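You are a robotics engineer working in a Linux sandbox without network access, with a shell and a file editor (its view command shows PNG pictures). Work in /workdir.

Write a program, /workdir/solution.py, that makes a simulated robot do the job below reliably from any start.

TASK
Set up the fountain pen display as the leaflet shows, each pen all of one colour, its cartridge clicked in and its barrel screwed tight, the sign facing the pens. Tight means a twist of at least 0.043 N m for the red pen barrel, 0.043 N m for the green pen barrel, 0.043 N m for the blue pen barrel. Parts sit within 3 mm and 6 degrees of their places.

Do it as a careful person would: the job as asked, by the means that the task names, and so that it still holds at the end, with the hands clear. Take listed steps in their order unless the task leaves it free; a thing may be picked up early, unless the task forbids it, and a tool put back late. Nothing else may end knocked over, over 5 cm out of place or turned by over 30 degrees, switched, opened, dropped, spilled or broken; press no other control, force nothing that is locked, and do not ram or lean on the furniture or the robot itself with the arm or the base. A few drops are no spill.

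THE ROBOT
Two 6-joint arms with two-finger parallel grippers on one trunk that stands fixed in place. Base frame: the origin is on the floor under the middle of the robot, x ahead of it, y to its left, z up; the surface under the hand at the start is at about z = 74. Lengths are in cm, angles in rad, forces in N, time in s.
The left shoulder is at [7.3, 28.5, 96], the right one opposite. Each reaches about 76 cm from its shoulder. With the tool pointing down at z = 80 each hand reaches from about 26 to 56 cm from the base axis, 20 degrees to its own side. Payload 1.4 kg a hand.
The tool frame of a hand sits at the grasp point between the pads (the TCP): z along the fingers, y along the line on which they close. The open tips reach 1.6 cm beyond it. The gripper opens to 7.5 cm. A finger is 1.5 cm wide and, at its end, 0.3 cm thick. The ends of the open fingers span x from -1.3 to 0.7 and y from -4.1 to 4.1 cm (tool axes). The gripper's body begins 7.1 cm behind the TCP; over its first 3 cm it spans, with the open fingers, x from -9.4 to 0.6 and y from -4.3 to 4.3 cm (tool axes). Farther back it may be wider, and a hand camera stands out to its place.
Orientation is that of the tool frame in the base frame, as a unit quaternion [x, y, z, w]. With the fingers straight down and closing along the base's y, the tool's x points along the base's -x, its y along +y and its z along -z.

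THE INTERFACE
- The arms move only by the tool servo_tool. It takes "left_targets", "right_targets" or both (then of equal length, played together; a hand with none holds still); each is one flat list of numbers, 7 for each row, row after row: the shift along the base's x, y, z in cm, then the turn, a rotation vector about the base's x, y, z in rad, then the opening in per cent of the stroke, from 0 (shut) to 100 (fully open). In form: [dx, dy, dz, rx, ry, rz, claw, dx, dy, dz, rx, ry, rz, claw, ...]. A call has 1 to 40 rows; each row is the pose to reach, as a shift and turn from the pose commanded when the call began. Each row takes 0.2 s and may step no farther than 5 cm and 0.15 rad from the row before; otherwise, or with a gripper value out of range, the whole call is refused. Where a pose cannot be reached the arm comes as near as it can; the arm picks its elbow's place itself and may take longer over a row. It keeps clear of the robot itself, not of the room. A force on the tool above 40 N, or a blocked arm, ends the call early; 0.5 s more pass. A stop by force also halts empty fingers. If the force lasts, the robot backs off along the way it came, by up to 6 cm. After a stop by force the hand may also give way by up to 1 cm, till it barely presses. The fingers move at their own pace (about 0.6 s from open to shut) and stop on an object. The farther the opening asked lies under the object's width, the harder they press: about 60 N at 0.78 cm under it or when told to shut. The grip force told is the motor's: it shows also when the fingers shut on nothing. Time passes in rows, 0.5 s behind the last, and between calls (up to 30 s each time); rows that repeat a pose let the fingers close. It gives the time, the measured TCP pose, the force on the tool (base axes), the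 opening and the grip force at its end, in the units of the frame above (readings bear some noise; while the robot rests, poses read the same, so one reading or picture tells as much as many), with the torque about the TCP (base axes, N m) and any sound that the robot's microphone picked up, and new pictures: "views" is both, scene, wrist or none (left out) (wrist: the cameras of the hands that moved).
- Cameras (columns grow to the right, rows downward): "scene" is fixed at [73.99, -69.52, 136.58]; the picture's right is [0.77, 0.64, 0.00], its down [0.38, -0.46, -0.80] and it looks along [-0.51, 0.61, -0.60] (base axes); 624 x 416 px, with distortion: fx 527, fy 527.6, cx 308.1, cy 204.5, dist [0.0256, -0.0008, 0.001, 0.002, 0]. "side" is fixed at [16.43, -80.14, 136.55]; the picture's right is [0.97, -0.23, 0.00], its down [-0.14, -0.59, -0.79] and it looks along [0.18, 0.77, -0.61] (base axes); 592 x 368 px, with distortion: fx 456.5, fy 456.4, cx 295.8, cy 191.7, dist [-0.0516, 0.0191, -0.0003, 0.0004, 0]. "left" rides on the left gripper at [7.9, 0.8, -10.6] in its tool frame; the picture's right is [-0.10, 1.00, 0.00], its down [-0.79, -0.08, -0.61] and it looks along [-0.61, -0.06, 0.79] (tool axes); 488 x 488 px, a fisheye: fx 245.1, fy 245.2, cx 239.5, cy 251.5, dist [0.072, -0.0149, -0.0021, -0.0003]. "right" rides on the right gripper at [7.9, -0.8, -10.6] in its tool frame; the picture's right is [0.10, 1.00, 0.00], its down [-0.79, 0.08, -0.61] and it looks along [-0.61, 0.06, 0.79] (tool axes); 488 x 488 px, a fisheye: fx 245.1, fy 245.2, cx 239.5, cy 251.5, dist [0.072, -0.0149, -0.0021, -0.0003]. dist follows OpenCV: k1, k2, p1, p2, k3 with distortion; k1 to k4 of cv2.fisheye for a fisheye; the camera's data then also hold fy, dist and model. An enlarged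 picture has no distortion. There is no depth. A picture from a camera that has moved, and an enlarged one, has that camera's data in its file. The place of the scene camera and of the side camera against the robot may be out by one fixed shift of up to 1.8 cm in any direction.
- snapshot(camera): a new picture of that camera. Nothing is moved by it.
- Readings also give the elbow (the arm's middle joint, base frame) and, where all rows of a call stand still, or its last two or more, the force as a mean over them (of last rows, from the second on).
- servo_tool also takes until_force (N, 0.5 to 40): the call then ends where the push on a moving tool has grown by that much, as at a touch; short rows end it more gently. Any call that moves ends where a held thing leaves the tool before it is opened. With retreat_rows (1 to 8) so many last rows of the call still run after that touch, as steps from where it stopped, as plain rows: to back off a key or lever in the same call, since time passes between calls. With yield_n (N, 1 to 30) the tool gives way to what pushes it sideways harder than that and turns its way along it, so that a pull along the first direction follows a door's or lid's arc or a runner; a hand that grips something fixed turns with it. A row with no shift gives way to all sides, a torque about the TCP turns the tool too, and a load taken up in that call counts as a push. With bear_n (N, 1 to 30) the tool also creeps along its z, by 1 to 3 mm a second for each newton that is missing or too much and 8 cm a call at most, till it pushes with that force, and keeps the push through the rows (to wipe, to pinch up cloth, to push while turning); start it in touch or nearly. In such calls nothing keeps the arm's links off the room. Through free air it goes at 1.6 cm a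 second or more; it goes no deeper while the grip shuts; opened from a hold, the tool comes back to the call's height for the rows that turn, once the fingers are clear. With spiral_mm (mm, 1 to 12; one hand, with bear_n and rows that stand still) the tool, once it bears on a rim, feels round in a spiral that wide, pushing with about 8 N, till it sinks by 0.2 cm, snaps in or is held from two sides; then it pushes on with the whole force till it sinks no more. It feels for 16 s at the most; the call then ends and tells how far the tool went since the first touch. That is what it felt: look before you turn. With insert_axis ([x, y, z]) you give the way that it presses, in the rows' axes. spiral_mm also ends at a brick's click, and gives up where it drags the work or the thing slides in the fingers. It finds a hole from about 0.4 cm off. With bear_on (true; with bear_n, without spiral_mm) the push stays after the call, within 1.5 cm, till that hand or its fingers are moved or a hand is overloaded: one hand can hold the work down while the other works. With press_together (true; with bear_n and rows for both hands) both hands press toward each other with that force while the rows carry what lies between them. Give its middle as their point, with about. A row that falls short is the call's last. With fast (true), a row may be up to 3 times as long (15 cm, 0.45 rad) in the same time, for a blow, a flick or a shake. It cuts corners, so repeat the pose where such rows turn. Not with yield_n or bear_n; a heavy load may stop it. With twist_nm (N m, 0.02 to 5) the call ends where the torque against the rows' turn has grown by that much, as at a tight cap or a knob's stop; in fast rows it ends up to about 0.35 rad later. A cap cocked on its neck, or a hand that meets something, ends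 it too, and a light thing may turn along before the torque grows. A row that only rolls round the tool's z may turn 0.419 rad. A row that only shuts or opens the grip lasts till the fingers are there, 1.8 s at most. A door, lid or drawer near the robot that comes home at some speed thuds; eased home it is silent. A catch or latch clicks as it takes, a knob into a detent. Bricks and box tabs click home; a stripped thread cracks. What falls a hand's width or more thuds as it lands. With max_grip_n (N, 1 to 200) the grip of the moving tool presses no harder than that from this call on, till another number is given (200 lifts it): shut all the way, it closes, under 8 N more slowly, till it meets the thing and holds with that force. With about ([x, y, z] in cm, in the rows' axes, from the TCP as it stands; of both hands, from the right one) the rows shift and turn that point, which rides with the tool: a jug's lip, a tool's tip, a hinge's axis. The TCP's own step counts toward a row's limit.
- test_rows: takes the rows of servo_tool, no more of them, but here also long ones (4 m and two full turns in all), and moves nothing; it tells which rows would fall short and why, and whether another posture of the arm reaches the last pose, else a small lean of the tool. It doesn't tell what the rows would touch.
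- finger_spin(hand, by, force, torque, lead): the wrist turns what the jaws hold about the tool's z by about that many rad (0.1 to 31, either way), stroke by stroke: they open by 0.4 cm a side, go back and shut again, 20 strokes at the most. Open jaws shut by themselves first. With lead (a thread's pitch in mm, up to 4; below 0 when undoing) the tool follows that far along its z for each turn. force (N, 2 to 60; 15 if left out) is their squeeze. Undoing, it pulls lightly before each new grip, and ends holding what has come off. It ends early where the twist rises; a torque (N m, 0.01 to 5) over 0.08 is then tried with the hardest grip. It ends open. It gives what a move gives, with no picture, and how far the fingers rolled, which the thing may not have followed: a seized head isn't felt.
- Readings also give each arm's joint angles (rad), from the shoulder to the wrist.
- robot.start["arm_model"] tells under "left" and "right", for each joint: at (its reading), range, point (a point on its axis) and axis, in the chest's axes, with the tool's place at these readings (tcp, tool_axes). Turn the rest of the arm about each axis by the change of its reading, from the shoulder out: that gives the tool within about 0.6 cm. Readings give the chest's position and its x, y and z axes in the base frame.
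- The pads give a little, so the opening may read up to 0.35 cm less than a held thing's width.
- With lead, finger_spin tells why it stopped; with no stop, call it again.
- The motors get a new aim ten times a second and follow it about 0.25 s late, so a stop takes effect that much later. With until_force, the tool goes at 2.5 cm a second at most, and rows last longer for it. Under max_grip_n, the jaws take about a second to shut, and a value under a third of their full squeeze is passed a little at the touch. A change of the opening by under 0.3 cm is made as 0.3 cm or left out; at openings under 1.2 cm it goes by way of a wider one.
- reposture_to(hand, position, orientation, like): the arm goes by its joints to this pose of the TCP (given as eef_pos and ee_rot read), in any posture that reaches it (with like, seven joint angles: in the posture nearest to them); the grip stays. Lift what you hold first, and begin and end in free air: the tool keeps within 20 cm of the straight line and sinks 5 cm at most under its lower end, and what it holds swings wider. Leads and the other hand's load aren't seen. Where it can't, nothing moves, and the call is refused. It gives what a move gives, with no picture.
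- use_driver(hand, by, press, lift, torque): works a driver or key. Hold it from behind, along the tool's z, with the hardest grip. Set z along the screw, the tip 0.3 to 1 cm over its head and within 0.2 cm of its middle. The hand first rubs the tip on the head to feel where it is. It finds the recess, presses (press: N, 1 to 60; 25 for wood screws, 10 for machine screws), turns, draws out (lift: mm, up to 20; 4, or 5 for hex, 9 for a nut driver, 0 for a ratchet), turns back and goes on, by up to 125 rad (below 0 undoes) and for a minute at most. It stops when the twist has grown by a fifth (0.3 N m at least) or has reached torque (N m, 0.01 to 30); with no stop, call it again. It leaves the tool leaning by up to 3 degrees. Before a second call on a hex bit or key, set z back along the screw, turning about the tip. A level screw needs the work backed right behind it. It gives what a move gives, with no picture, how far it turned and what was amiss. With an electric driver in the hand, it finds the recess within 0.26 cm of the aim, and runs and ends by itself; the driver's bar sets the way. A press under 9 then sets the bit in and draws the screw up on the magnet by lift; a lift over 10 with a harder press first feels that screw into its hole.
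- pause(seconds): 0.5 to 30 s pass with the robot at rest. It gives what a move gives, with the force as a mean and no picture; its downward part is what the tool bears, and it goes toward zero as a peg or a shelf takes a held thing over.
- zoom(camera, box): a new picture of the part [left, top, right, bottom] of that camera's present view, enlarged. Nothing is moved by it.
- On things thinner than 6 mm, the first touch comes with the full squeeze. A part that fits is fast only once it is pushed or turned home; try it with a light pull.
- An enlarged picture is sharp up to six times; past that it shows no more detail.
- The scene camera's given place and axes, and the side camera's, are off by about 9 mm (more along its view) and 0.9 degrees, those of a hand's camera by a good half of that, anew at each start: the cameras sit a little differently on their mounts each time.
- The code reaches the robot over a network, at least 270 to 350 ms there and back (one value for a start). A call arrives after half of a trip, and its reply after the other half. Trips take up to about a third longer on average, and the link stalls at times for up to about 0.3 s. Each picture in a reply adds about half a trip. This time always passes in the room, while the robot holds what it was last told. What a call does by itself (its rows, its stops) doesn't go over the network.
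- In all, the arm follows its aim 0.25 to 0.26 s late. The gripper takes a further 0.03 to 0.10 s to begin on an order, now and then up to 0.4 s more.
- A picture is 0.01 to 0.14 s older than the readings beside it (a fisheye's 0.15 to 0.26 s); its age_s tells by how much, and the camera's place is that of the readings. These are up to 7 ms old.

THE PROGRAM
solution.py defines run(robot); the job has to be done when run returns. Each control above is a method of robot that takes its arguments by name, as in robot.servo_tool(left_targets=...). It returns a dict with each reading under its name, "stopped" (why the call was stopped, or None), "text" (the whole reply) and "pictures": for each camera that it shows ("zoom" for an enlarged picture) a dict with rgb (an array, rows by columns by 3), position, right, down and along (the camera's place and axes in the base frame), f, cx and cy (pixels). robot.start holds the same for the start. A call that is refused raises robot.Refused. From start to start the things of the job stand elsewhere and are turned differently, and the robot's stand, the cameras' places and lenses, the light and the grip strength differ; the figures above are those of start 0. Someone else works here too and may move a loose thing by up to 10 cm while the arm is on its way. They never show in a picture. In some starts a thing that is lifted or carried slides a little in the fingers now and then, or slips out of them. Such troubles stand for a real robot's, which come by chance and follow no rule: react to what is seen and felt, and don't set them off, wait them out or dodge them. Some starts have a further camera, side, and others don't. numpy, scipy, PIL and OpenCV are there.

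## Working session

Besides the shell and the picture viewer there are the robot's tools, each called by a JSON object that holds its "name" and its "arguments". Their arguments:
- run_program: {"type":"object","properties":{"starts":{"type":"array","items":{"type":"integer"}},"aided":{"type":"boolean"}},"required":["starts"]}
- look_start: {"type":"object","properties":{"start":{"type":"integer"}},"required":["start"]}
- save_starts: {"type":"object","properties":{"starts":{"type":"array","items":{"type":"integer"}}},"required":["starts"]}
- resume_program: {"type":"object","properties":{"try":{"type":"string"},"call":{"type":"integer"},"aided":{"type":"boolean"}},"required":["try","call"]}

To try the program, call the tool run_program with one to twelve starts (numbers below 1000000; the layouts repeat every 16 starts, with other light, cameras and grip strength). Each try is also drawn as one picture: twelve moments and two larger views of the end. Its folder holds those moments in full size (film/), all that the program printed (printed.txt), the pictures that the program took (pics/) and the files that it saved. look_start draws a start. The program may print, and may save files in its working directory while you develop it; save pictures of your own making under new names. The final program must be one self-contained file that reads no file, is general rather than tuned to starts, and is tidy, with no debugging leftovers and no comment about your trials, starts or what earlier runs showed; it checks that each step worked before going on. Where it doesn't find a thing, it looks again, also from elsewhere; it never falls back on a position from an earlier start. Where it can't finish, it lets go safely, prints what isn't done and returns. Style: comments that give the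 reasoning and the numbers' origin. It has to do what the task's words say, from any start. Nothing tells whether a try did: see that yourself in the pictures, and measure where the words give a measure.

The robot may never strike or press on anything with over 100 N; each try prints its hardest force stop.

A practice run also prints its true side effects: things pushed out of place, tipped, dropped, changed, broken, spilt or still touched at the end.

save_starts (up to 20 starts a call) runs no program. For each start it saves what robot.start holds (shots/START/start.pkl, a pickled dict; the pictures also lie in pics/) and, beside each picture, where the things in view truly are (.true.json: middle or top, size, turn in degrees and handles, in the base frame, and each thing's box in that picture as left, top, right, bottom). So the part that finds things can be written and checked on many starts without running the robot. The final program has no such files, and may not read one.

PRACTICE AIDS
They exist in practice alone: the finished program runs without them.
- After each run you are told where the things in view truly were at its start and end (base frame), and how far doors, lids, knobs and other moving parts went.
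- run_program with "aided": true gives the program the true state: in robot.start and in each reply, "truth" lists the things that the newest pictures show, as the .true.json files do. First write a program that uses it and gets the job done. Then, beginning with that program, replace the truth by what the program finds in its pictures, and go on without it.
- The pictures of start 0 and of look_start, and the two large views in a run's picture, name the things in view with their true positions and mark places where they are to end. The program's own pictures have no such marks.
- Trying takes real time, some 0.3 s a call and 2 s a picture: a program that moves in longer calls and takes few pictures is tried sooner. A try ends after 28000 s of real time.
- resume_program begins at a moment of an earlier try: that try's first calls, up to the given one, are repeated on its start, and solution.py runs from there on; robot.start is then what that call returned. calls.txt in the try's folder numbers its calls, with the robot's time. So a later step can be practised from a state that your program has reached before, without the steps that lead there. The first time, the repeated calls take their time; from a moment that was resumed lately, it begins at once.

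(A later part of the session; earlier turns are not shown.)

```bash
cd /workdir; cat src/40_things.py src/38_hand.py
```

```text
# ----------------------------------------------------------------------------------------------
# The things. Their sizes are measured off enlarged pictures. Each has its z up when it stands
# as it should, the boxes that it fills, its outline, and the patches by which it is searched for.
# ----------------------------------------------------------------------------------------------

TABLE = 74.0
COLOURS = ("red", "green", "blue")
HERE = np.eye(4)


class Thing:
    plane = 0.0      # height over the table at which its patches show
    patches = []     # (shade, weight, (x from, x to, y from, y to)) in a view from above
    grain = 0.5      # cm for a pixel of that view
    yaws = np.arange(0, 180, 7.5) * DEG  # how the patches may be turned there
    turns = (0, math.pi)                 # and the thing against them
    reach = 1.8      # cm by which its outline may then be off
    marks = []       # (point, shades): where it must show one of these
    reversed = spin(2, math.pi)          # how it may be taken for itself, turned round
    sure = 0.7       # the share of its outline that must fit when it is searched for

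    def __init__(self, name):
        self.name, self.node, self.parent, self.known = name, None, None, False

    def pose(self):
        return self.node.value if self.parent is None else self.parent.pose() @ self.node.value

    def nodes(self):
        return [self.node] + ([] if self.parent is None else self.parent.nodes())

    def block(self):
        """The thing on the table that it stands in, or itself."""
        return self.parent.block() if isinstance(self.parent, Thing) else self

    def placed_boxes(self):
        T = self.pose()
        return [(T @ local, low, high) for local, low, high in self.boxes]

    def corners(self):
        return np.vstack([apply(T, box_corners(low, high)) for T, low, high in self.placed_boxes()])

    def middle(self):
        return self.corners().mean(axis=0)

    def outline(self, eye):
        return self.edges

    def resting(self, x, y, yaw):
        """Its pose on the table, when its patches lie at this place."""
        return upright(x, y, TABLE - self.boxes[0][1][2], yaw)

    def settled(self, T):
        """The pose on the table that is nearest to T."""
        return self.resting(T[0, 3], T[1, 3], yaw_of(T))

    def doubt(self, T, shift_cm, yaw):
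        """The covariance of its pose while it rests on the table."""
        return variances(shift_cm, shift_cm, 0.02, 0.0015, 0.0015, yaw)

    def play(self, size):
        """The covariance of a shift by about `size` cm, such as it can make where it is."""
        if self.parent is None:
            return self.doubt(self.pose(), size, size / 8) - self.doubt(self.pose(), 0, 0)
        spread = variances(*[size] * 3, *[size / 6] * 3)
        if not isinstance(self.parent, Thing):  # between two pads it swivels more easily still
            spread += carried(shift(*-PAD) @ self.node.value, variances(0, 0, 0, 0, size / 3, 0))
        return spread


def top_of(block):
    """The height of a block's top; None stands for the table."""
    return TABLE if block is None else block.pose()[2, 3]


def spot(shade, half_x, half_y, rim):
    """Patches for a rectangle of one shade, with other shades around it."""
    ratio = half_x * half_y / ((half_x + rim) * (half_y + rim) - half_x * half_y)
    return [(shade, 1 + 0.6 * ratio, (-half_x, half_x, -half_y, half_y)),
            (shade, -0.6 * (1 + ratio), (-half_x - rim, half_x + rim, -half_y - rim, half_y + rim))]


class Stand(Thing):
    """Its frame lies in the middle of its top; the pens stand toward -y."""

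    SOCKETS = {"red": (-9.2, -2.0), "green": (-3.4, -2.0), "blue": (2.4, -2.0)}
    SLOT, RECESS = (-3.4, 3.6), (8.85, -1.2)
    boxes = [(HERE, (-12.5, -5, -4), (12.5, 5, 0))]
    plane, patches = 2.5, spot("wood", 12.5, 5, 2.5)
    edges = np.vstack(
        [polygon_edge(rectangle(0, 0, 0, 12.5, 5), ANY, 0.6, 0.6),
         polygon_edge(rectangle(*SLOT, 0, 7.05, 0.23), LIGHTER, 0.6),
         polygon_edge(rectangle(*RECESS, 0, 2.05, 2.05), ANY, 0.4, 0.6)]
        + [polygon_edge(hexagon(x, y, 0, 1.3), LIGHTER, 0.18) for x, y in SOCKETS.values()]
        + [circle_edge((x, y - 2, 0.01), 0.5, unit(to_wood), 12, 0.5) for (x, y), to_wood
           in zip(SOCKETS.values(), [(-0.3, 0.6, 0.1), (0.9, 0.1, 0.1), (0.75, 0.45, -0.5)])])


class NibHolder(Thing):
    """The block that the sign starts in, leaning back in its slot."""

    SIGN = shift(0, 3.5, -1.0) @ spin(0, -3 * DEG)
    boxes = [(HERE, (-8.5, -6, -3.8), (8.5, 6, 0))]
    plane, patches = 3.0, spot("white", 8.5, 6, 2.5)
    marks = [((x, y, 0), ("white",)) for x in (-7, -2.6, 2.6, 7) for y in (-4.5, 0)]
    edges = np.vstack([circle_edge((x, -3, 0), 0.75, LIGHTER, 20, 1.5) for x in (-5.2, 0, 5.2)])

    def outline(self, eye):
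        return np.vstack([self.edges, box_edges(eye, *self.boxes[0][1:], 0.5, 0.3)])


class BarrelHolder(Thing):
    """A plate with holes for the cartridges (toward -y) and pegs for the barrels."""

    PLACES = (-5.2, 0.0, 5.2)
    boxes = [(HERE, (-8.5, -6, -2.0), (8.5, 6, 0))]
    plane, patches = 1.8, spot("white", 8.5, 6, 2.5)
    marks = [((x, 3, z), COLOURS) for x in PLACES for z in (0.7, 1.8, 3)]

    def outline(self, eye):
        plate = box_edges(eye, *self.boxes[0][1:], 0.4, 0.3)
        if self.known:
            return plate
        # While it is searched for, its barrels tell it from the other block.
        return np.vstack([plate] + [flanks(eye - (x, 3, 0), (0.3, 0.77), (5.5, 0.77), ANY, 0.4, 0.6)
                                    + np.r_[x, 3, np.zeros(11)] for x in self.PLACES])


class Leaflet(Thing):
    """A board on an easel, only ever in the way. Its frame lies in its lower edge."""

    BOARD = spin(0, -28 * DEG)
    boxes = [(BOARD, (-21, 0, 0), (21, 0.6, 29.7)), (HERE, (-21, 0, 0), (21, 19.3, 0.5))]
    patches = [("table", 1.0, (-20, 20, -1.6, 0)), ("table", -1.0, (-20, 20, 0, 2.4))]
    yaws, turns, sure = np.arange(-135, -44, 3) * DEG, (0,), 0.4
    edges = polygon_edge(apply(BOARD, [(-21, 0, 0.2), (21, 0, 0.2), (21, 0, 29.7), (-21, 0, 29.7)]), ANY, 1.0)

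    def resting(self, x, y, yaw):
        return upright(x, y, TABLE, yaw)


class Part(Thing):
    """A thing that has to be set in a place: `seat`, in the frame of the thing `base`.

    It is free above its seat from the height `clear` on, and a close fit below `entry`.
    """

    fold = 1        # how many times in a turn about its z it looks the same
    squeeze = 25    # N
    flats = (None, 0, 0)  # the width across its flat sides, the first one's direction, their spacing
    handle = 0.0    # a hand that is to set it in place must hold it above this height
    rest = 0.0      # how far it is raised from its resting pose when it has to be put down
    close_fit = 0.0  # the height on it at which the close fit begins
    leans = inset = None  # for a part that goes in corner first: how it leans, how far in the corner lands
    base = seat = None
    turned = 0

    def seats(self):
        return self.base.pose() @ self.seat @ spin(2, 2 * math.pi * np.arange(self.fold) / self.fold)

    def place(self):
        """The one of its like seats that it is meant for."""
        return self.seats()[self.turned]

    def turn_for(self, seat):
        self.turned = self.turned if seat is None else seat
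        return seat is not None

    def tool_over(self, height):
        """The pose of the hand that holds it, when it is this high over its place."""
        return shift(z=height) @ self.place() @ inv(self.node.value)

    def offset(self):
        """How far the start of its close fit is from where it should end up."""
        return apply(self.pose(), self.close_fit * EZ) - apply(self.place(), self.close_fit * EZ)

    def lies(self):
        return False

    def sunk(self):
        """Whether it has gone in past the rim of its seat."""
        off = self.offset()
        return not self.lies() and norm(off[:2]) < 0.45 and off[2] < self.entry - 0.35

    def grip_frame(self):
        """The pose that its grips are counted from."""
        return self.pose()

    def pick_grips(self):
        return self.grips

    def held_by_end(self):
        """Whether a hand holds it from above, as it must to set it in place."""
        T = self.node.value
        return T[2, 2] < 0.1 and abs(T[1, 2]) < 0.3 and apply(inv(T), PAD)[2] > self.handle

    def face(self, direction, width):
        """The way across it, near this direction of its frame, in which the pads come to lie."""
        angle = math.atan2(direction[1], direction[0])
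        if width == self.flats[0]:
            angle -= wrap(angle - self.flats[1], self.flats[2])
        return np.array([math.cos(angle), math.sin(angle), 0])


class Rod(Part):
    """A slim part of one colour, with its frame at its lower end."""

    grain, yaws, reach = 0.25, np.arange(0, 180, 15) * DEG, 0.5
    fold = 24

    def __init__(self, colour):
        super().__init__(f"{colour} {self.kind}")
        self.colour, self.leaving = colour, LEAVING[colour]
        self.patches = spot(colour, (self.dyed[1] - self.dyed[0]) / 2, 0.85 * self.radius, 0.7)
        self.plane, self.reversed = 1.3 * self.radius, about(np.mean(self.dyed) * EZ, spin(0, math.pi))
        self.marks = [((0, 0, z), (colour,)) for z in np.interp([0.15, 0.3, 0.45, 0.6], [0, 1], self.dyed)]

    def resting(self, x, y, yaw):
        return upright(x, y, TABLE + self.radius, yaw) @ spin(1, math.pi / 2) @ shift(z=-np.mean(self.dyed))

    def settled(self, T):
        middle = apply(T, np.mean(self.dyed) * EZ)
        return pose(swing(T[:3, 2], unit(T[:3, 2] * (1, 1, 0))) @ T[:3, :3],
                    (middle[0], middle[1], TABLE + self.radius)) @ shift(z=-np.mean(self.dyed))

    def doubt(self, T, shift_cm, yaw):
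        level = carried(pose(T[:3, :3]), variances(shift_cm, shift_cm, 0.06, 0.015, 0.015, yaw))
        return level + variances(0, 0, 0, 0, 0, 0.3)

    def lies(self):
        return not isinstance(self.parent, Arm) and lean_of(self.pose()) > 1

    def grip_frame(self):
        """Lying, it is gripped from above however it has rolled."""
        T = self.pose()
        return T @ spin(2, math.atan2(-T[2, 1], -T[2, 0])) if self.lies() else T

    def pick_grips(self):
        return self.lying_grips if self.lies() else self.grips


def post(radius, low, high):
    return HERE, (-radius, -radius, low), (radius, radius, high)


class Nib(Rod):
    """From its point up: nib and feed, the coloured hexagon, a steel collar, the threaded spigot."""

    kind, radius, length, dyed = "nib unit", 0.73, 5.8, (1.86, 4.6)
    FLATS, RIM, COLLAR, SPIGOT = 1.26, 0.775, 4.9, 0.555
    boxes = [post(0.35, 0, 1.86), post(0.64, 1.86, 4.6), post(RIM, 4.6, COLLAR), post(SPIGOT, COLLAR, length)]
    fold, squeeze = 6, 45
    clear, entry, close_fit, handle = 3.1, 1.24, 1.86, 4.5
    grips = all_round(top_grips(COLLAR + 0.12, 2 * SPIGOT), 24, fold)
    # Close by a wall there may be room for the fingers only at the spigot, or at the feed.
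    lying_grips = (table_grips([(2.7, 0), (3.5, 0.6)], radius, FLATS) + table_grips([(1.1, 1.5)], radius, 0.7, True)
                   + table_grips([(5.55, 0), (5.8, 0.4)], radius, 2 * SPIGOT, True))

    def outline(self, eye):
        low, high = self.dyed
        ridges = hexagon(0, 0, 0, self.FLATS)
        facing = (ridges + np.roll(ridges, -1, axis=0)) / 2
        shown = facing @ eye > (self.FLATS / 2) ** 2
        above = eye[2] > self.length + 0.3 * math.hypot(eye[0], eye[1])
        parts = [flanks(eye, (self.COLLAR, self.SPIGOT), (self.length, self.SPIGOT), ANY, 0.15, 0.7),
                 flanks(eye, (high, self.RIM), (self.COLLAR, self.RIM), ANY, 0.1, 0.5),
                 near_arc(eye, self.COLLAR, self.RIM, None if above else EZ, ANY, 0.4, 4.0 if above else 2.1),
                 near_arc(eye, self.length, self.SPIGOT, None if above else EZ, ANY, 0.5, 6.2 if above else 2.1),
                 near_arc(eye, high, self.RIM if eye[2] > high else 0.66, EZ, self.leaving)]
        for k, (ridge, after) in enumerate(zip(ridges, np.roll(ridges, -1, axis=0))):
            if shown[k] != shown[k - 1]:
                parts.append(line_edge(ridge + (low + 0.2) * EZ, ridge + (high - 0.3) * EZ, ridge, self.leaving, 0.13))
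            # The hexagon ends in a short chamfer. Seen from the point, its colour ends at the far side.
            if shown[k] == (eye[2] > low - 0.1 * norm(eye)):
                parts.append(line_edge(0.9 * ridge + low * EZ, 0.9 * after + low * EZ, -EZ, self.leaving, 0.15))
        if above:
            parts.append(circle_edge((0, 0, self.length), 0.37, LIGHTER, 16))
        return np.vstack(parts)

    def roll_in(self, view, T, hidden):
        """By how much it is turned about its axis against T, in the camera's frame, or None.

        The outline hardly tells, but the hexagon's faces differ in shade.
        """
        eye = inv(T)[:3, 3]
        degrees = round(math.atan2(eye[1], eye[0]) / DEG) + np.arange(-52, 53)
        z, angle = np.meshgrid(np.linspace(self.dyed[0] + 0.2, self.dyed[1] - 0.3, 16), degrees * DEG)
        points = np.stack([self.radius * np.cos(angle), self.radius * np.sin(angle), z], -1)
        uv = view.pixels(apply(T, points))
        seen = view.shows(uv) & ~hidden(points.reshape(-1, 3), eye).reshape(z.shape)
        level, score = np.log(view.sample(uv, 1.0) + 14), np.zeros(60)
        for k in range(3, len(degrees) - 3):
            both = seen[k - 3] & seen[k + 3]
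            if both.sum() >= 4:
                step = np.median((level[k + 3] - level[k - 3])[both], axis=0)
                score[degrees[k] % 60] += math.tanh(norm(step) / 0.4)
        best = int(score.argmax())
        score = np.roll(score, 30 - best)
        if score[30] < 0.06 + 1.6 * np.delete(score, np.arange(22, 39)).max():
            return None
        peak = np.maximum(score[24:37] - score[30] / 2, 0)
        return (best - 30 + np.average(np.arange(-6, 7), weights=peak)) * DEG


class Tube(Rod):
    """A round part: coloured, with a pale band."""

    def seats(self):
        """The nib unit rocks in its socket, but rights itself under what is set on it."""
        T = self.base.pose()
        return about(apply(T, Nib.length * EZ), pose(swing(T[:3, 2], EZ))) @ super().seats()

    def outline(self, eye):
        r, (below, above) = self.radius, self.band
        parts = [flanks(eye, low, high, self.leaving, self.length / 28) for low, high in self.sides]
        parts += [near_arc(eye, below, r, EZ, self.leaving), near_arc(eye, above, r, -EZ, self.leaving)]
        for way, (z, radius) in ((-1, self.sides[0][0]), (1, self.sides[-1][1])):
            facing = way * (eye[2] - z) > 0
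            parts.append(near_arc(-eye if facing else eye, z, radius, way * EZ, self.leaving, 0.7))
        return np.vstack(parts)


class Cartridge(Tube):
    kind, radius, length, dyed, band = "cartridge", 0.35, 3.8, (0, 3.8), (3.02, 3.35)
    sides = [((0.0, 0.23), (0.22, radius)), ((0.22, radius), (3.02, radius)), ((3.35, radius), (3.8, 0.3))]
    boxes = [post(radius, 0, length)]
    in_holder = (-3, -1)
    clicked, pressed = False, 0  # whether it has been heard to snap in, and how often it has had the full push
    clear = entry = 0.9
    seat = shift(z=Nib.length - entry)
    grips = all_round(top_grips(2.1, 2 * radius), 24, 24)
    lying_grips = table_grips([(0.7, 0)], radius, 2 * radius)


class Barrel(Tube):
    kind, radius, length, dyed, band = "barrel", 0.775, 8.4, (0, 8.4), (5.8, 6.13)
    sides = [((0.0, radius), (5.8, radius)), ((6.13, radius), (7.85, 0.63)), ((7.85, 0.63), (8.4, 0.39))]
    boxes = [post(radius, 0, length)]
    in_holder, squeeze, rest = (3, 0), 40, 90 * DEG  # laid flat, it would roll away
    THREAD = 0.3  # it comes to rest this far over the collar, and is drawn down in three turns
    turns_made = 0.0
    seat, entry = shift(z=Nib.COLLAR + THREAD), Nib.length - Nib.COLLAR - THREAD
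    clear = entry + Cartridge.length - Cartridge.entry
    turning_grips = top_grips(4.4, 2 * radius)
    grips = all_round(turning_grips, 24, 24)
    lying_grips = table_grips([(2.4, 0), (1.2, 0.5)], radius, 2 * radius)


class Sign(Part):
    """Its frame lies in its lower edge; the print faces -y."""

    LOW, HIGH = (-7, -0.2, 0), (7, 0.2, 7.5)
    boxes = [(HERE, LOW, HIGH)]
    flats = (0.4, math.pi / 2, math.pi)
    clear = entry = 1.2
    seat = shift(*Stand.SLOT, -entry)
    squeeze, leans, inset = 50, np.array([8, 3, 0.8]) * DEG, np.array([0.4, 0.22])
    grips = all_round([Grip(shift(x=x) @ grip.T, 0.4, grip.cost + (x / 6) ** 2)
                       for x in (-5.5, -3, 0, 3, 5.5) for grip in top_grips(5.3, 0.4)]
                      + [Grip(shift(x=-5.4) @ from_the_top(5, tilt), 0.4, 3) for tilt in (68, 78, 90, -30)], 2, 1)

    def pick_grips(self):
        """Out of easy reach it is pinched askew, and comes into line as it leaves the slot."""
        return self.grips + [grip.askew(apply(grip.T, (0, 0, 0.9)), 0, angle, 1 + (angle / 14) ** 2)
                             for grip in self.grips for angle in (-10, 10, -17, 17, -24, 24)]

    def outline(self, eye):
        return box_edges(eye, self.LOW, self.HIGH, 0.35)


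class Bottle(Part):
    """Its frame lies in the middle of its base."""

    SHOULDER, CAP, TOP, ROUND = 4.0, 1.3, 5.6, 0.3
    LABEL = [(-1.38, -2, 1.57), (1.38, -2, 1.57), (1.38, -2, 3.33), (-1.38, -2, 3.33)]
    boxes = [post(2, 0, SHOULDER), post(CAP, SHOULDER, TOP)]
    plane, grain, reach = 2.5, 0.4, 0.9
    yaws, turns = (0,), np.arange(0, 90, 22.5) * DEG
    patches = [("table", -1.0, (-2, 2, -2, 2)), ("table", 0.9, (-5.5, 5.5, -5.5, 5.5)), ("dark", 0.5, (-2, 2, -2, 2))]
    marks = [(corner, ("dark", "white", "blue")) for corner in rectangle(0, 0, SHOULDER, 1.3, 1.3)]
    fold, flats, sure = 4, (4.0, 0, math.pi / 2), 0.6
    clear = entry = 1.2
    seat = shift(*Stand.RECESS, -entry)
    leans, inset = np.array([6, 6, 0]) * DEG, np.array([0.35, 0.35])
    grips = all_round(top_grips(1.8, 4.0), 4, fold) + all_round(top_grips(SHOULDER + 0.25, 2 * CAP, 0.7), 24, fold)

    def outline(self, eye):
        labels = [polygon_edge(apply(turned, self.LABEL), -LIGHTER, 0.25)
                  for turned in spin(2, np.arange(4) * math.pi / 2) if unit(eye - 2.5 * EZ) @ turned[:3, 1] < -0.27]
        inner = 2 - self.ROUND
        body = skyline(eye, (-inner, -inner, self.ROUND), (inner, inner, self.SHOULDER - self.ROUND), self.ROUND, LIGHTER, 0.3)
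        body = body[~Boxes(self.boxes[1:]).hide(body[:, :3], eye, -0.05)]
        cap = np.vstack([circle_edge((0, 0, self.TOP - 0.05), self.CAP, ANY, 20),
                         flanks(eye, (self.SHOULDER + 0.1, self.CAP), (self.TOP - 0.1, self.CAP), ANY, 0.25)])
        # Against the dark glass the dark cap hardly shows.
        behind = cap[:, :3] + 20 * unit(cap[:, :3] - eye)
        cap[Boxes(self.boxes[:1]).hide(behind, eye, 0.0), 12] = 0.2
        return np.vstack(labels + [body, cap])


# ----------------------------------------------------------------------------------------------
# The hand's shape, in the tool frame.
# ----------------------------------------------------------------------------------------------

STROKE = 7.5
DOWN = pose(np.diag([-1.0, 1, -1]))
FRONT, BACK, TIP = 0.62, -0.5, 1.6  # a finger's end: its x (the camera is at the front) and its z
PAD = np.array([0, 0, TIP - 0.5])   # where small things are held
FINGER_Z = [-5.5, -4.6, -3.3, -1.0, TIP]
FINGER_BACK = [-9.5, -9.5, -5.6, -2.9, BACK]
FINGER_THICK = [2.45, 2.25, 1.72, 0.77, 0.29]


def finger_balls():
    """Balls (x, y, z, radius) that fill the +y finger of a shut hand."""
    balls, z = [], TIP - 0.15
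    while z > -5.5:
        r = np.interp(z, FINGER_Z, FINGER_THICK) / 2
        back, front = np.interp(z, FINGER_Z, FINGER_BACK) + r, FRONT - r
        balls += [(x, r, z, r) for x in np.linspace(back, front, min(6, 2 + int((front - back) / (2.2 * r))))]
        z -= 1.9 * r
    return np.array(balls)


def fill(low, high, size):
    """Balls that cover a box, about `size` apart."""
    span = np.subtract(high, low)
    count = np.ceil(span / size).astype(int)
    cell = span / count
    return np.array([np.r_[low + cell * (np.array(k) + 0.5), 0.42 * norm(cell)] for k in np.ndindex(*count)])


FINGER = finger_balls()
# Rails, motor, camera and its stick. The radii include 0.4 cm for the doubt in the hand's lean.
BODY = np.vstack([fill((-9.5, -4.4, -9.0), (FRONT, 4.4, -5.5), 3.5), [(-4.4, 0, z, 3.2) for z in (-11, -14, -17)],
                  [(8.9, 0, -11.8, 2.3)], [(x, 0, -11.9, 1.0) for x in (-0.5, 1.5, 3.5, 5.5)]]) + (0, 0, 0, 0.4)
# Balls on the joint frames of the upper arm, the forearm and the wrist with its side motor.
LIMBS = {1: [(0, 0, z, 4.6) for z in (6, 13, 20, 26.4)],
         2: [(-0.24 * z, 0, z, 4.2) for z in (5, 10, 15, 20, 24.5)],
         3: [(-4.0, 0, 3.5, 3.8), (-4.5, 0, 7.4, 3.8)]}


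def hand_balls(gap):
    finger = FINGER + (0, gap / 2, 0, 0)
    return np.vstack([finger, finger * (1, -1, 1, 1), BODY])


def hand_hulls(gap):
    """Convex pieces of the hand, as corner lists: what it hides in a picture."""
    rings = [[(x, gap / 2 + y, z) for x in (np.interp(z, FINGER_Z, FINGER_BACK), FRONT)
              for y in (0, np.interp(z, FINGER_Z, FINGER_THICK))] for z in (-5.5, -4.6, -3.3, -2.1, -1, -0.1, 0.8, TIP)]
    fingers = [np.array(a + b) * (1, side, 1) for a, b in zip(rings, rings[1:]) for side in (-1, 1)]
    return fingers + [box_corners((-9.5, -4.4, -9), (FRONT, 4.4, -5.5)), box_corners((-7.3, -3, -20), (-1.5, 3, -9))]


def finger_edges(gap):
    """The fingers' outline as the hand's own camera sees it: they are darker than all else."""
    parts = []
    for side in (-1, 1):
        def at(x, y, z):
            return np.array([x, side * (gap / 2 + y), z])
        outer = [at(FRONT, 0.28, 1.44), at(FRONT, 0.72, -1.0), at(FRONT, 1.9, -3.98)]
        inner = [at(0.5, 0, 1.62), at(-0.45, 0, 1.62), at(-2.64, 0, -1.24)]
        parts += [line_edge(a, b, side * EY, LIGHTER, 0.2) for a, b in zip(outer, outer[1:])]
        parts += [line_edge(a, b, -side * EY, LIGHTER, 0.25) for a, b in zip(inner, inner[1:])]
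        parts.append(line_edge(at(FRONT, 0.08, TIP), at(FRONT, 0.25, TIP), EZ, LIGHTER, 0.05))
    return np.vstack(parts)


def aimed(heading, tilt):
    """Tool orientations with the fingers tilted from straight down toward a heading.

    The camera lies on the side away from the heading, so a positive tilt lowers it.
    """
    return spin(2, heading) @ spin(1, -np.asarray(tilt)) @ DOWN


def grid(*values):
    return [axis.ravel() for axis in np.meshgrid(*values, indexing="ij")]


def placed(R, points):
    T = R.copy()
    T[..., :3, 3] = points
    return T


def from_the_top(low, tilt):
    """A tool pose that pinches the z axis from above, with the fingertips down to height `low`.

    A tilted finger meets the axis near its lowest corner, so that much of its pad lies on it.
    """
    x = (FRONT + BACK) / 2 + 0.38 * np.clip(tilt / 25, -1, 1)
    dip = max((corner - x) * math.sin(tilt * DEG) for corner in (FRONT, BACK))
    return shift(z=low + dip) @ aimed(0, tilt * DEG) @ shift(-x, 0, -TIP)


def from_the_side(z, tilt, past):
    """A tool pose that pinches the z axis at height z, with the fingertips `past` beyond it."""
    behind = (past - (FRONT - BACK) / 2 * abs(math.cos(tilt * DEG))) / abs(math.sin(tilt * DEG))
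    return shift(z=z) @ aimed(0, tilt * DEG) @ shift(-(FRONT + BACK) / 2, 0, behind - TIP)


def lowest_tip(T, gap, down):
    """How far the fingertips of a hand at T reach in a direction."""
    return float((apply(T, box_corners((BACK, -gap / 2 - 0.3, TIP), (FRONT, gap / 2 + 0.3, TIP))) @ down).max())


class Grip:
    """A way to hold a thing: the tool's pose T in its frame. A makeshift one only serves to move
    the thing out into the open.

    The fingers may shut on it askew, from the pose `entry` with `span` between them, and turn it.
    """

    def __init__(self, T, width, cost, makeshift=False, kind=None, entry=None, span=None):
        self.T, self.width, self.cost, self.makeshift, self.kind = T, width, cost, makeshift, kind
        self.entry, self.span = T if entry is None else entry, span or width

    def askew(self, point, axis, angle, cost):
        """The same grip, begun with the hand turned about an axis through a point of the thing."""
        entry = about(point, spin(axis, angle * DEG)) @ self.T
        span = self.width / math.cos(angle * DEG) + 1.4 * abs(math.tan(angle * DEG))
        return Grip(self.T, self.width, self.cost + cost, self.makeshift, self.kind, entry, span)


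def all_round(grips, count, fold):
    """Grips from `count` headings round the z axis. Those that the thing's symmetry (`fold` times
    in a turn) makes alike are of one kind."""
    return [Grip(spin(2, 2 * math.pi * k / count) @ grip.T, grip.width, grip.cost,
                 kind=(grip, k % max(1, count // fold))) for grip in grips for k in range(count)]


def top_grips(low, width, cost=0.0):
    """A tilt of about 15 degrees keeps the hand under its wrist, where it is stiffest."""
    return [Grip(from_the_top(low, tilt), width, cost + ((tilt - 15) / 35) ** 2)
            for tilt in (-15, 0, 10, 20, 30, 38, 45, 52, 59)]


def table_grips(places, radius, width, makeshift=False):
    """Grips on a rod that lies with its x pointing down, with the fingertips on the table.

    To reach far or keep off a wall, the hand may lean along the rod and across it, and may come
    askew: the rod then swivels into line as the fingers shut.
    """
    grips = []
    for (z, cost), way, lean, across in itertools.product(
            places, (-1, 1), (0, -12, 12, -25, 25, -35, 35, -45, 45, -55, 55), (0, -12, 12, -24, 24, -33, 33)):
        T = spin(2, (across + 90 - 90 * way) * DEG) @ from_the_side(z, way * (90 + lean), 0.6 * radius)
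        grip = Grip(shift(x=radius - lowest_tip(T, width, EX)) @ T, width,
                    cost + (lean / 40) ** 2 + (across / 17) ** 2, makeshift)
        grips += [grip.askew((0, 0, z), 0, angle, (angle / 24) ** 2) for angle in (0, -15, 15, -28, 28, -40, 40)]
    return grips
```

```bash
cd /workdir; cat src/50_arm.py src/35_belief.py; cat dev/t3.py; cat dev/cp.py; cat dev/m1.py
```

```text
# ----------------------------------------------------------------------------------------------
# An arm: moving it exactly in spite of soft joints, and knowing where its hand truly is.
# ----------------------------------------------------------------------------------------------


class Trouble(Exception):
    """A step did not go as planned; the job looks again and tries anew."""


class OutOfReach(Trouble):
    """Trying anew is of no use till something else has been moved."""


class Arm:
    # Measured on the joints: stiffness (N m / rad), the lag by sliding friction, and the play
    # between motor and link (rad).
    STIFFNESS = np.array([80, 80, 80, 10, 10, 10.0])
    FRICTION = np.array([4, 8, 5, 5, 6, 5]) * 1e-3
    PLAY = np.array([3, 0.5, 2.5, 2.5, 2, 0.5]) * 1e-3
    # What the readings miss beyond a fixed offset drifts with the posture, by about this much.
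    DRIFT = np.array([2, 3, 3, 4, 3, 3]) * 1e-3
    # Measured with the cameras: the joints read up to 8 degrees off. The readings make up for most
    # of that as if the arm's foot stood up to 2 cm aside, but by no more than 0.13 rad in any joint.
    ERRORS = (variances(*np.array([2, 2, 2, 3.5, 2.5, 4]) * DEG), variances(1.1, 0.7, 0.6, 0.01, 0.016, 0.012),
              0.15 ** 2 + variances(*[0.05] * 6))

    def __init__(self, robot, side, belief):
        self.robot, self.name, self.belief = robot, side, belief
        self.chain = Chain(robot.start, side)
        self.lens = View(robot.start["pictures"][side])
        self.q = (np.array(robot.start["arm_model"][side]["at"])[Chain.JOINTS] - self.chain.zero) * self.chain.sign
        self.told_mount = inv(self.chain.fk(self.q)) @ self.lens.told
        self.offset, self.foot, self.cap = (belief.add(np.zeros(6), spread) for spread in self.ERRORS)
        self.drift = belief.add(np.zeros(6), variances(*self.DRIFT))
        self.mount = belief.add(self.told_mount, variances(0.4, 0.4, 0.4, 0.007, 0.007, 0.007))
        self.aim, self.sag, self.heading, self.slack = self.q.copy(), np.zeros(6), np.zeros(6), np.zeros(6)
        self.gap = self.opening = STROKE
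        self.held, self.reply = None, robot.start

    # Where it is.

    def error(self, q):
        """How far the links stand off the readings q."""
        fixed = self.offset.value
        back = self.chain.carry(q + fixed, self.foot.value - np.r_[np.zeros(5), fixed[0]])
        excess = np.abs(back / (0.13 * np.exp(self.cap.value))).max(axis=-1, keepdims=True)
        return fixed + self.drift.value + back / np.maximum(excess, 1)

    def unsettle(self, share):
        """Doubt what has been learnt about the joints again, by a share of the first doubt."""
        for node, spread in zip((self.offset, self.foot, self.cap), self.ERRORS):
            self.belief.loosen(node, share ** 2 * spread)

    def readings(self, angles, rounds=8):
        """What the motors read when the links stand at these angles."""
        q = angles - self.offset.value
        for _ in range(rounds):
            q = angles - self.error(q)
        return q

    def angles(self):
        return self.q + self.slack + self.error(self.q)

    def pose(self):
        return self.chain.fk(self.angles())

    def camera(self):
        return self.pose() @ self.mount.value

    def nodes(self):
        return [self.offset, self.foot, self.cap, self.drift]

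    def camera_nodes(self):
        return self.nodes() + [self.mount]

    def solve(self, T):
        """The links' true angles for tool poses, and the room left to their and the motors' limits."""
        angles = self.chain.ik(T)
        return angles, np.minimum(self.chain.room(angles) + 0.03, self.chain.room(self.readings(angles, 2)))

    def balls(self, angles, gap, load=None):
        """The centres and radii of the balls that fill the hand with its load, then the limbs."""
        frames = self.chain.frames(angles)
        groups = [(frames[6], hand_balls(gap) if load is None else np.vstack([load, hand_balls(gap)]))]
        groups += [(frames[k], np.array(LIMBS[k])) for k in (3, 2, 1)]
        return (np.concatenate([apply(T, b[:, :3]) for T, b in groups], axis=-2),
                np.concatenate([b[:, 3] for _, b in groups]))

    def hulls(self):
        centres, radii = self.balls(self.angles(), self.gap)
        cube = box_corners((-0.8,) * 3, (0.8,) * 3)
        count = 5 + sum(map(len, LIMBS.values()))
        return ([apply(self.pose(), corners) for corners in hand_hulls(self.gap)],
                [c + r * cube for c, r in zip(centres[-count:], radii[-count:])])

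    def read(self, reply):
        """The joint readings are noisy but the tool's place is not, so that place corrects them."""
        q = (np.array(reply[self.name + "_joint angles"])[Chain.JOINTS] - self.chain.zero) * self.chain.sign
        place = self.chain.fk(q)[:3, 3]
        J = self.chain.jacobian(q, place)[:3]
        self.q = q + J.T @ np.linalg.solve(J @ J.T + 25 * np.eye(3), reply[self.name + "_eef_pos"] - place)
        self.gap, self.reply = reply[self.name + "_finger_gap"], reply

    def note_picture(self, view):
        self.q = self.chain.ik(view.told @ inv(self.told_mount))

    # Moving it.

    def rows(self, aims):
        start, rows, turn = self.chain.fk(self.aim), [], np.zeros(3)
        for T in self.chain.fk(aims):
            # Past half a turn the rotation vector has to go on growing, not flip over.
            short = rotvec(T[:3, :3] @ start[:3, :3].T)
            turn = short if norm(short - turn) < 3 else short - 2 * math.pi * unit(short)
            rows += [*(T[:3, 3] - start[:3, 3]), *turn, 100 * self.opening / STROKE]
        return {self.name + "_targets": [float(v) for v in rows]}

    def send(self, aims, **options):
        """Play the motors' aims, one a row. Any stop but an asked-for one on twist is a trouble."""
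        for first in range(0, len(aims), 40):
            chunk, before = np.array(aims[first:first + 40]), self.q
            self.read(self.robot.servo_tool(**self.rows(chunk), **options))
            self.aim, stopped, text = chunk[-1], self.reply["stopped"], self.reply["text"]
            self.age(np.abs(self.q - before).max())
            if isinstance(self.held, Cartridge) and re.search(r"heard:.*(snap|click)", text):
                self.held.clicked = True
            if stopped:
                self.take_stock()
                if "twist_nm" in options and "torque" in stopped:
                    return
                raise Trouble(f"the {self.name} arm did not get there: {stopped}")
            # Stretched out, the arm falls a few degrees short even of where it stands, which does no harm.
            short = re.search(r"short by ([\d.]+) cm and ([\d.]+) rad", text)
            if short and (float(short[1]) > 0.5 or float(short[2]) > 0.12):
                raise Trouble(f"the {self.name} arm has no room")

    def take_stock(self):
        """Count the rows from where the arm stands, as the robot does after a stop."""
        self.aim, self.sag = self.q, np.zeros(6)

    def age(self, moved):
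        keep = math.exp(-moved / 0.8 - (0.02 if moved > 0.003 else 0.001))
        self.drift.value = self.drift.value * keep
        self.belief.loosen(self.drift, variances(*self.DRIFT) * (1 - keep ** 2), keep)
        self.belief.loosen(self.cap, variances(*[0.03] * 6) * (1 - keep ** 2))
        if self.held is not None:
            self.belief.loosen(self.held.node, variances(0.005, 0.002, 0.005, 0.0005, 0.001, 0.0005))

    def follow(self, path, push=0.0, free=True, **options):
        """Take the links along a path of true angles, one point a row.

        Each motor is aimed ahead by its friction and play. `push` is a further aim (for each row
        or for all) that makes the hand press. Only a free move tells how the arm sags.
        """
        last, aims = self.angles(), []
        push = np.broadcast_to(push, (len(path), 6))
        for angles, extra in zip(path, push):
            step = angles - last
            self.heading = np.where(np.abs(step) > 4e-4, np.sign(step), self.heading)
            self.slack = np.where(np.abs(step) > 4e-4, -self.heading * self.PLAY, self.slack)
            aims.append(self.readings(angles - self.slack) + self.heading * self.FRICTION + self.sag + extra)
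            last = angles
        travelled = np.abs(np.diff(np.vstack([self.angles(), path]), axis=0)).sum(axis=0)
        self.send(self.spaced(aims), **options)
        if free:
            self.sag += np.where(travelled > 0.012, 0.7 * np.clip(last - self.angles(), -0.025, 0.025), 0)

    def spaced(self, aims):
        """Put in rows wherever a step would pass the servo's limit of 5 cm and 0.15 rad."""
        out = [self.aim]
        for aim in aims:
            step, last = np.abs(gap_between(self.chain.fk(out[-1]), self.chain.fk(aim))), out[-1]
            n = 1 + int(max(norm(step[:3]) / 4.2, norm(step[3:]) / 0.125))
            out += [last + (aim - last) * k / n for k in range(1, n + 1)]
        return out[1:]

    def sweep(self, a, b):
        """A path by the joints that starts and ends gently, so that the servo cuts no corner."""
        length = np.linalg.norm(np.diff(self.chain.fk(np.linspace(a, b, 8))[:, :3, 3], axis=0), axis=1).sum()
        n = 2 + int(max(length / 2.8, np.abs(b - a).max() / 0.1))
        part = np.arange(1, n + 1) / n
        return a + np.outer(0.5 * part + 0.25 * (1 - np.cos(math.pi * part)), b - a)

    def line(self, goal, start=None, step=0.6):
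        """A straight path of the tool, `step` cm a row."""
        start = self.pose() if start is None else start
        way = gap_between(start, goal)
        n = 1 + int(max(norm(way[:3]), 12 * norm(way[3:])) / step)
        path, room = self.solve(np.array([nudge(start, way * k / n) for k in range(1, n + 1)]))
        if room.min() < -0.05:
            raise Trouble(f"the {self.name} arm cannot reach along its way")
        return path

    def move(self, goal, step=0.6, free=True):
        self.follow(self.line(goal, step=step), free=free)

    def come_down(self, goal, back, free=True):
        """Arrive at a pose from `back` (a shift) before it, with every joint sliding as it stops.

        A joint that has stuck jumps by some millimetres at the hand when it breaks loose, but
        one that slides stops within half a millimetre of where it did before. So a joint that
        would hardly move on the way in is first drawn back a little.
        """
        start = shift(*back) @ goal
        path = self.line(goal, start, 0.4)
        first = self.solve(start)[0]
        way = path[-1] - first
        swerve = np.where(way < -0.003, 1, -1) * np.maximum(0.014 - np.abs(way), 0)
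        fade = np.clip(1 - np.arange(1, len(path) + 1) / max(1, len(path) - 1), 0, 1)
        lead = self.line(start, step=0.9)
        lead[-1] += swerve
        self.follow(np.vstack([lead, lead[-1:], path + np.outer(fade, swerve)]), free=free)

    def bend_for(self, force, point, angles=None):
        """The further aim with which the springy joints press with a force at a point."""
        J = self.chain.jacobian(self.angles() if angles is None else angles, point)
        return J[:3].T @ force / 100 / self.STIFFNESS

    def press(self, forces, point):
        """Stay where the hand is and push down at a point, with one force for each row."""
        self.follow(np.tile(self.angles(), (len(forces), 1)), np.outer(forces, self.bend_for(-EZ, point)), False)

    def push_along(self, poses, forces, point, **options):
        """Go through tool poses, one a row, pressing at a point with a force for each."""
        path, room = self.solve(poses)
        if room.min() < -0.05:
            raise Trouble(f"the {self.name} arm cannot reach along its way")
        forces = np.broadcast_to(forces, (len(path), 3))
        self.follow(path, [self.bend_for(force, point, angles) for force, angles in zip(forces, path)], False, **options)

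    def grip(self, opening, force=200):
        self.opening = float(np.clip(opening, 0, STROKE))
        self.send([self.aim] * (2 if opening > 0 else 4), max_grip_n=force)

    def can_follow(self, path):
        """Whether the robot's own guard lets the arm along a path."""
        aims = self.readings(path[::-1][::1 + len(path) // 40][::-1]) + self.sag
        return "fall short" not in self.robot.test_rows(**self.rows(aims))["text"]


# ----------------------------------------------------------------------------------------------
# One Kalman filter holds everything that is uncertain: the errors of the joints, the cameras'
# places and the things' poses. So a picture of a known thing also corrects the arm that took it.
# ----------------------------------------------------------------------------------------------


class Node:
    """Six numbers in the filter: a pose, or an error for each joint."""

    def __init__(self, value, at):
        self.value, self.at = value, slice(at, at + 6)

    def stepped(self, step):
        return nudge(self.value, step) if self.value.ndim == 2 else self.value + step


class Belief:
    # No outline or lens model is better than this (cm, rad).
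    FLOOR = variances(0.012, 0.012, 0.012, 0.002, 0.002, 0.002)

    def __init__(self):
        self.nodes, self.P = [], np.zeros((0, 0))

    def add(self, value, spread):
        self.nodes.append(Node(value, len(self.P)))
        self.P = np.pad(self.P, (0, 6))
        self.reset(self.nodes[-1], value, spread)
        return self.nodes[-1]

    def reset(self, node, value, spread):
        node.value = value
        self.loosen(node, spread, 0.0)

    def loosen(self, node, spread, keep=1.0):
        """Add doubt, after keeping only a part of the old."""
        self.P[node.at] *= keep
        self.P[:, node.at] *= keep
        self.P[node.at, node.at] += spread

    def slopes(self, read, nodes):
        """The pose that read() gives, and how it steps with each number of the filter."""
        T, H = read(), np.zeros((6, len(self.P)))
        for node in set(nodes):
            value = node.value
            for k, step in enumerate(1e-5 * np.eye(6)):
                node.value = node.stepped(step)
                H[:, node.at.start + k] = gap_between(T, read()) / 1e-5
                node.value = value
        return T, H

    def predict(self, read, nodes):
        T, H = self.slopes(read, nodes)
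        return T, H @ self.P @ H.T

    def restate(self, node, read, nodes):
        """Let a node stand for the pose that read() gives, keeping what is known about it."""
        node.value, H = self.slopes(read, nodes)
        cross = H @ self.P
        self.P[node.at], self.P[:, node.at] = cross, cross.T
        self.P[node.at, node.at] = cross @ H.T

    def surprise(self, read, nodes, fit):
        """How far a fit lies from what is expected, in standard deviations."""
        T, spread = self.predict(read, nodes)
        miss = fit.rest - fit.rows @ gap_between(fit.T, T)
        return math.sqrt(miss @ np.linalg.solve(fit.rows @ (spread + self.FLOOR) @ fit.rows.T + np.eye(len(miss)), miss))

    def update(self, read, nodes, fit):
        noise = np.eye(len(fit.rows)) + fit.rows @ self.FLOOR @ fit.rows.T
        before, total = [node.value for node in self.nodes], np.zeros(len(self.P))
        # The first errors are several degrees, too much for one linear step.
        for _ in range(4):
            T, H = self.slopes(read, nodes)
            H = fit.rows @ H
            gain = np.linalg.solve(H @ self.P @ H.T + noise, H @ self.P).T
            last, total = total, gain @ (fit.rest - fit.rows @ gap_between(fit.T, T) + H @ total)
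            for node, value in zip(self.nodes, before):
                node.value = value
                node.value = node.stepped(total[node.at])
            if np.abs((total - last).reshape(-1, 6)[:, 3:]).max() < 0.01:
                break
        self.P -= gain @ H @ self.P
        self.P = (self.P + self.P.T) / 2
exec(open('/workdir/dev/cp.py').read())
run='/workdir/runs/030_start102'
job=cp(run+'/cp_8.pkl'); w=job.world; pl=job.planner; s=w.sign
def nm(g):
    k=g.kind; T=k[0].T; tilt=math.degrees(math.atan2(-T[2,0],-T[2,2])); return 'x%.1f t%.0f k%d'%(apply(T,(0,0,1.6))[0],tilt,k[1])
for a in w.arms: a.q=a.readings(job.parking(a))
L,R=w.arms
picks=pl.picks(L,s); print([(nm(g),round(float(c),1),round(g.span,2)) for c,g,o in picks][:12],len(picks))
PL={a:pl.placings(a,s) for a in w.arms}
seen=set()
for c,g,o in picks:
    if g.kind in seen: continue
    seen.add(g.kind)
    w.put(s,L,inv(g.T),np.eye(6)*1e-6); L.held=s; L.gap=0.32
    m=pl.meetings(s.node.value,0.32,s,PL[R]); t=time.time()
    h=list(itertools.islice(pl.handovers(L,m),200))
    print(nm(g),'%.1f'%c,g.kind in PL[L],'meetings',[(nm(x),round(float(c),1)) for c,x in m[:5]],len(m),'handovers',len(h),h and nm(h[0][1]),'%.1fs'%(time.time()-t))
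# load a checkpoint offline: exec this, then job=cp(path)
import types,sys,pickle,glob,os,time,json
_s=types.ModuleType('sol'); sys.modules['sol']=_s; _s.__dict__['__name__']='sol'
for f in sorted(glob.glob('/workdir/src/[0-8]*.py')): exec(compile(open(f).read(),f,'exec'),_s.__dict__)
exec(open('/workdir/dev/draw.py').read(),_s.__dict__)
globals().update({k:v for k,v in _s.__dict__.items() if not k.startswith('__')})
np.set_printoptions(precision=2,suppress=True,linewidth=170)
def cp(path): return pickle.load(open(path,'rb'))[0]
def loadpic(f):
    p={k:(np.array(v) if isinstance(v,list) else v) for k,v in json.load(open(f[:-4]+'.json')).items()}
    p['rgb']=cv2.imread(f)[...,::-1].copy(); return p
def fits(run):
    out=[]
    with open(run+'/fits.pkl','rb') as f:
        while True:
            try: out.append(pickle.load(f))
            except EOFError: return out
def pics(run):
    """tag -> file, by order"""
    tags=sorted(os.path.basename(f)[:-4] for f in glob.glob(run+'/ov/*.jpg')); fs=sorted(glob.glob(run+'/pics/*.png'),key=lambda f:int(os.path.basename(f).split('_')[0]))
    return dict(zip(tags,fs[len(fs)-len(tags):]))
_init,_sur,_per=Job.__init__,Job.survey,Job.persist
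def __init__(self,robot): _init(self,robot); DEV.job=self
def survey(self): _sur(self); report(self); save(self,'0')
def persist(self,part):
    if part in self.done: return
    _per(self,part); save(self,str(len(self.done)))
    if DEV.calls>LIMIT: raise Exception('too many calls')
Job.__init__,Job.survey,Job.persist=__init__,survey,persist
LIMIT=1700
def main(robot): _run(robot)
```

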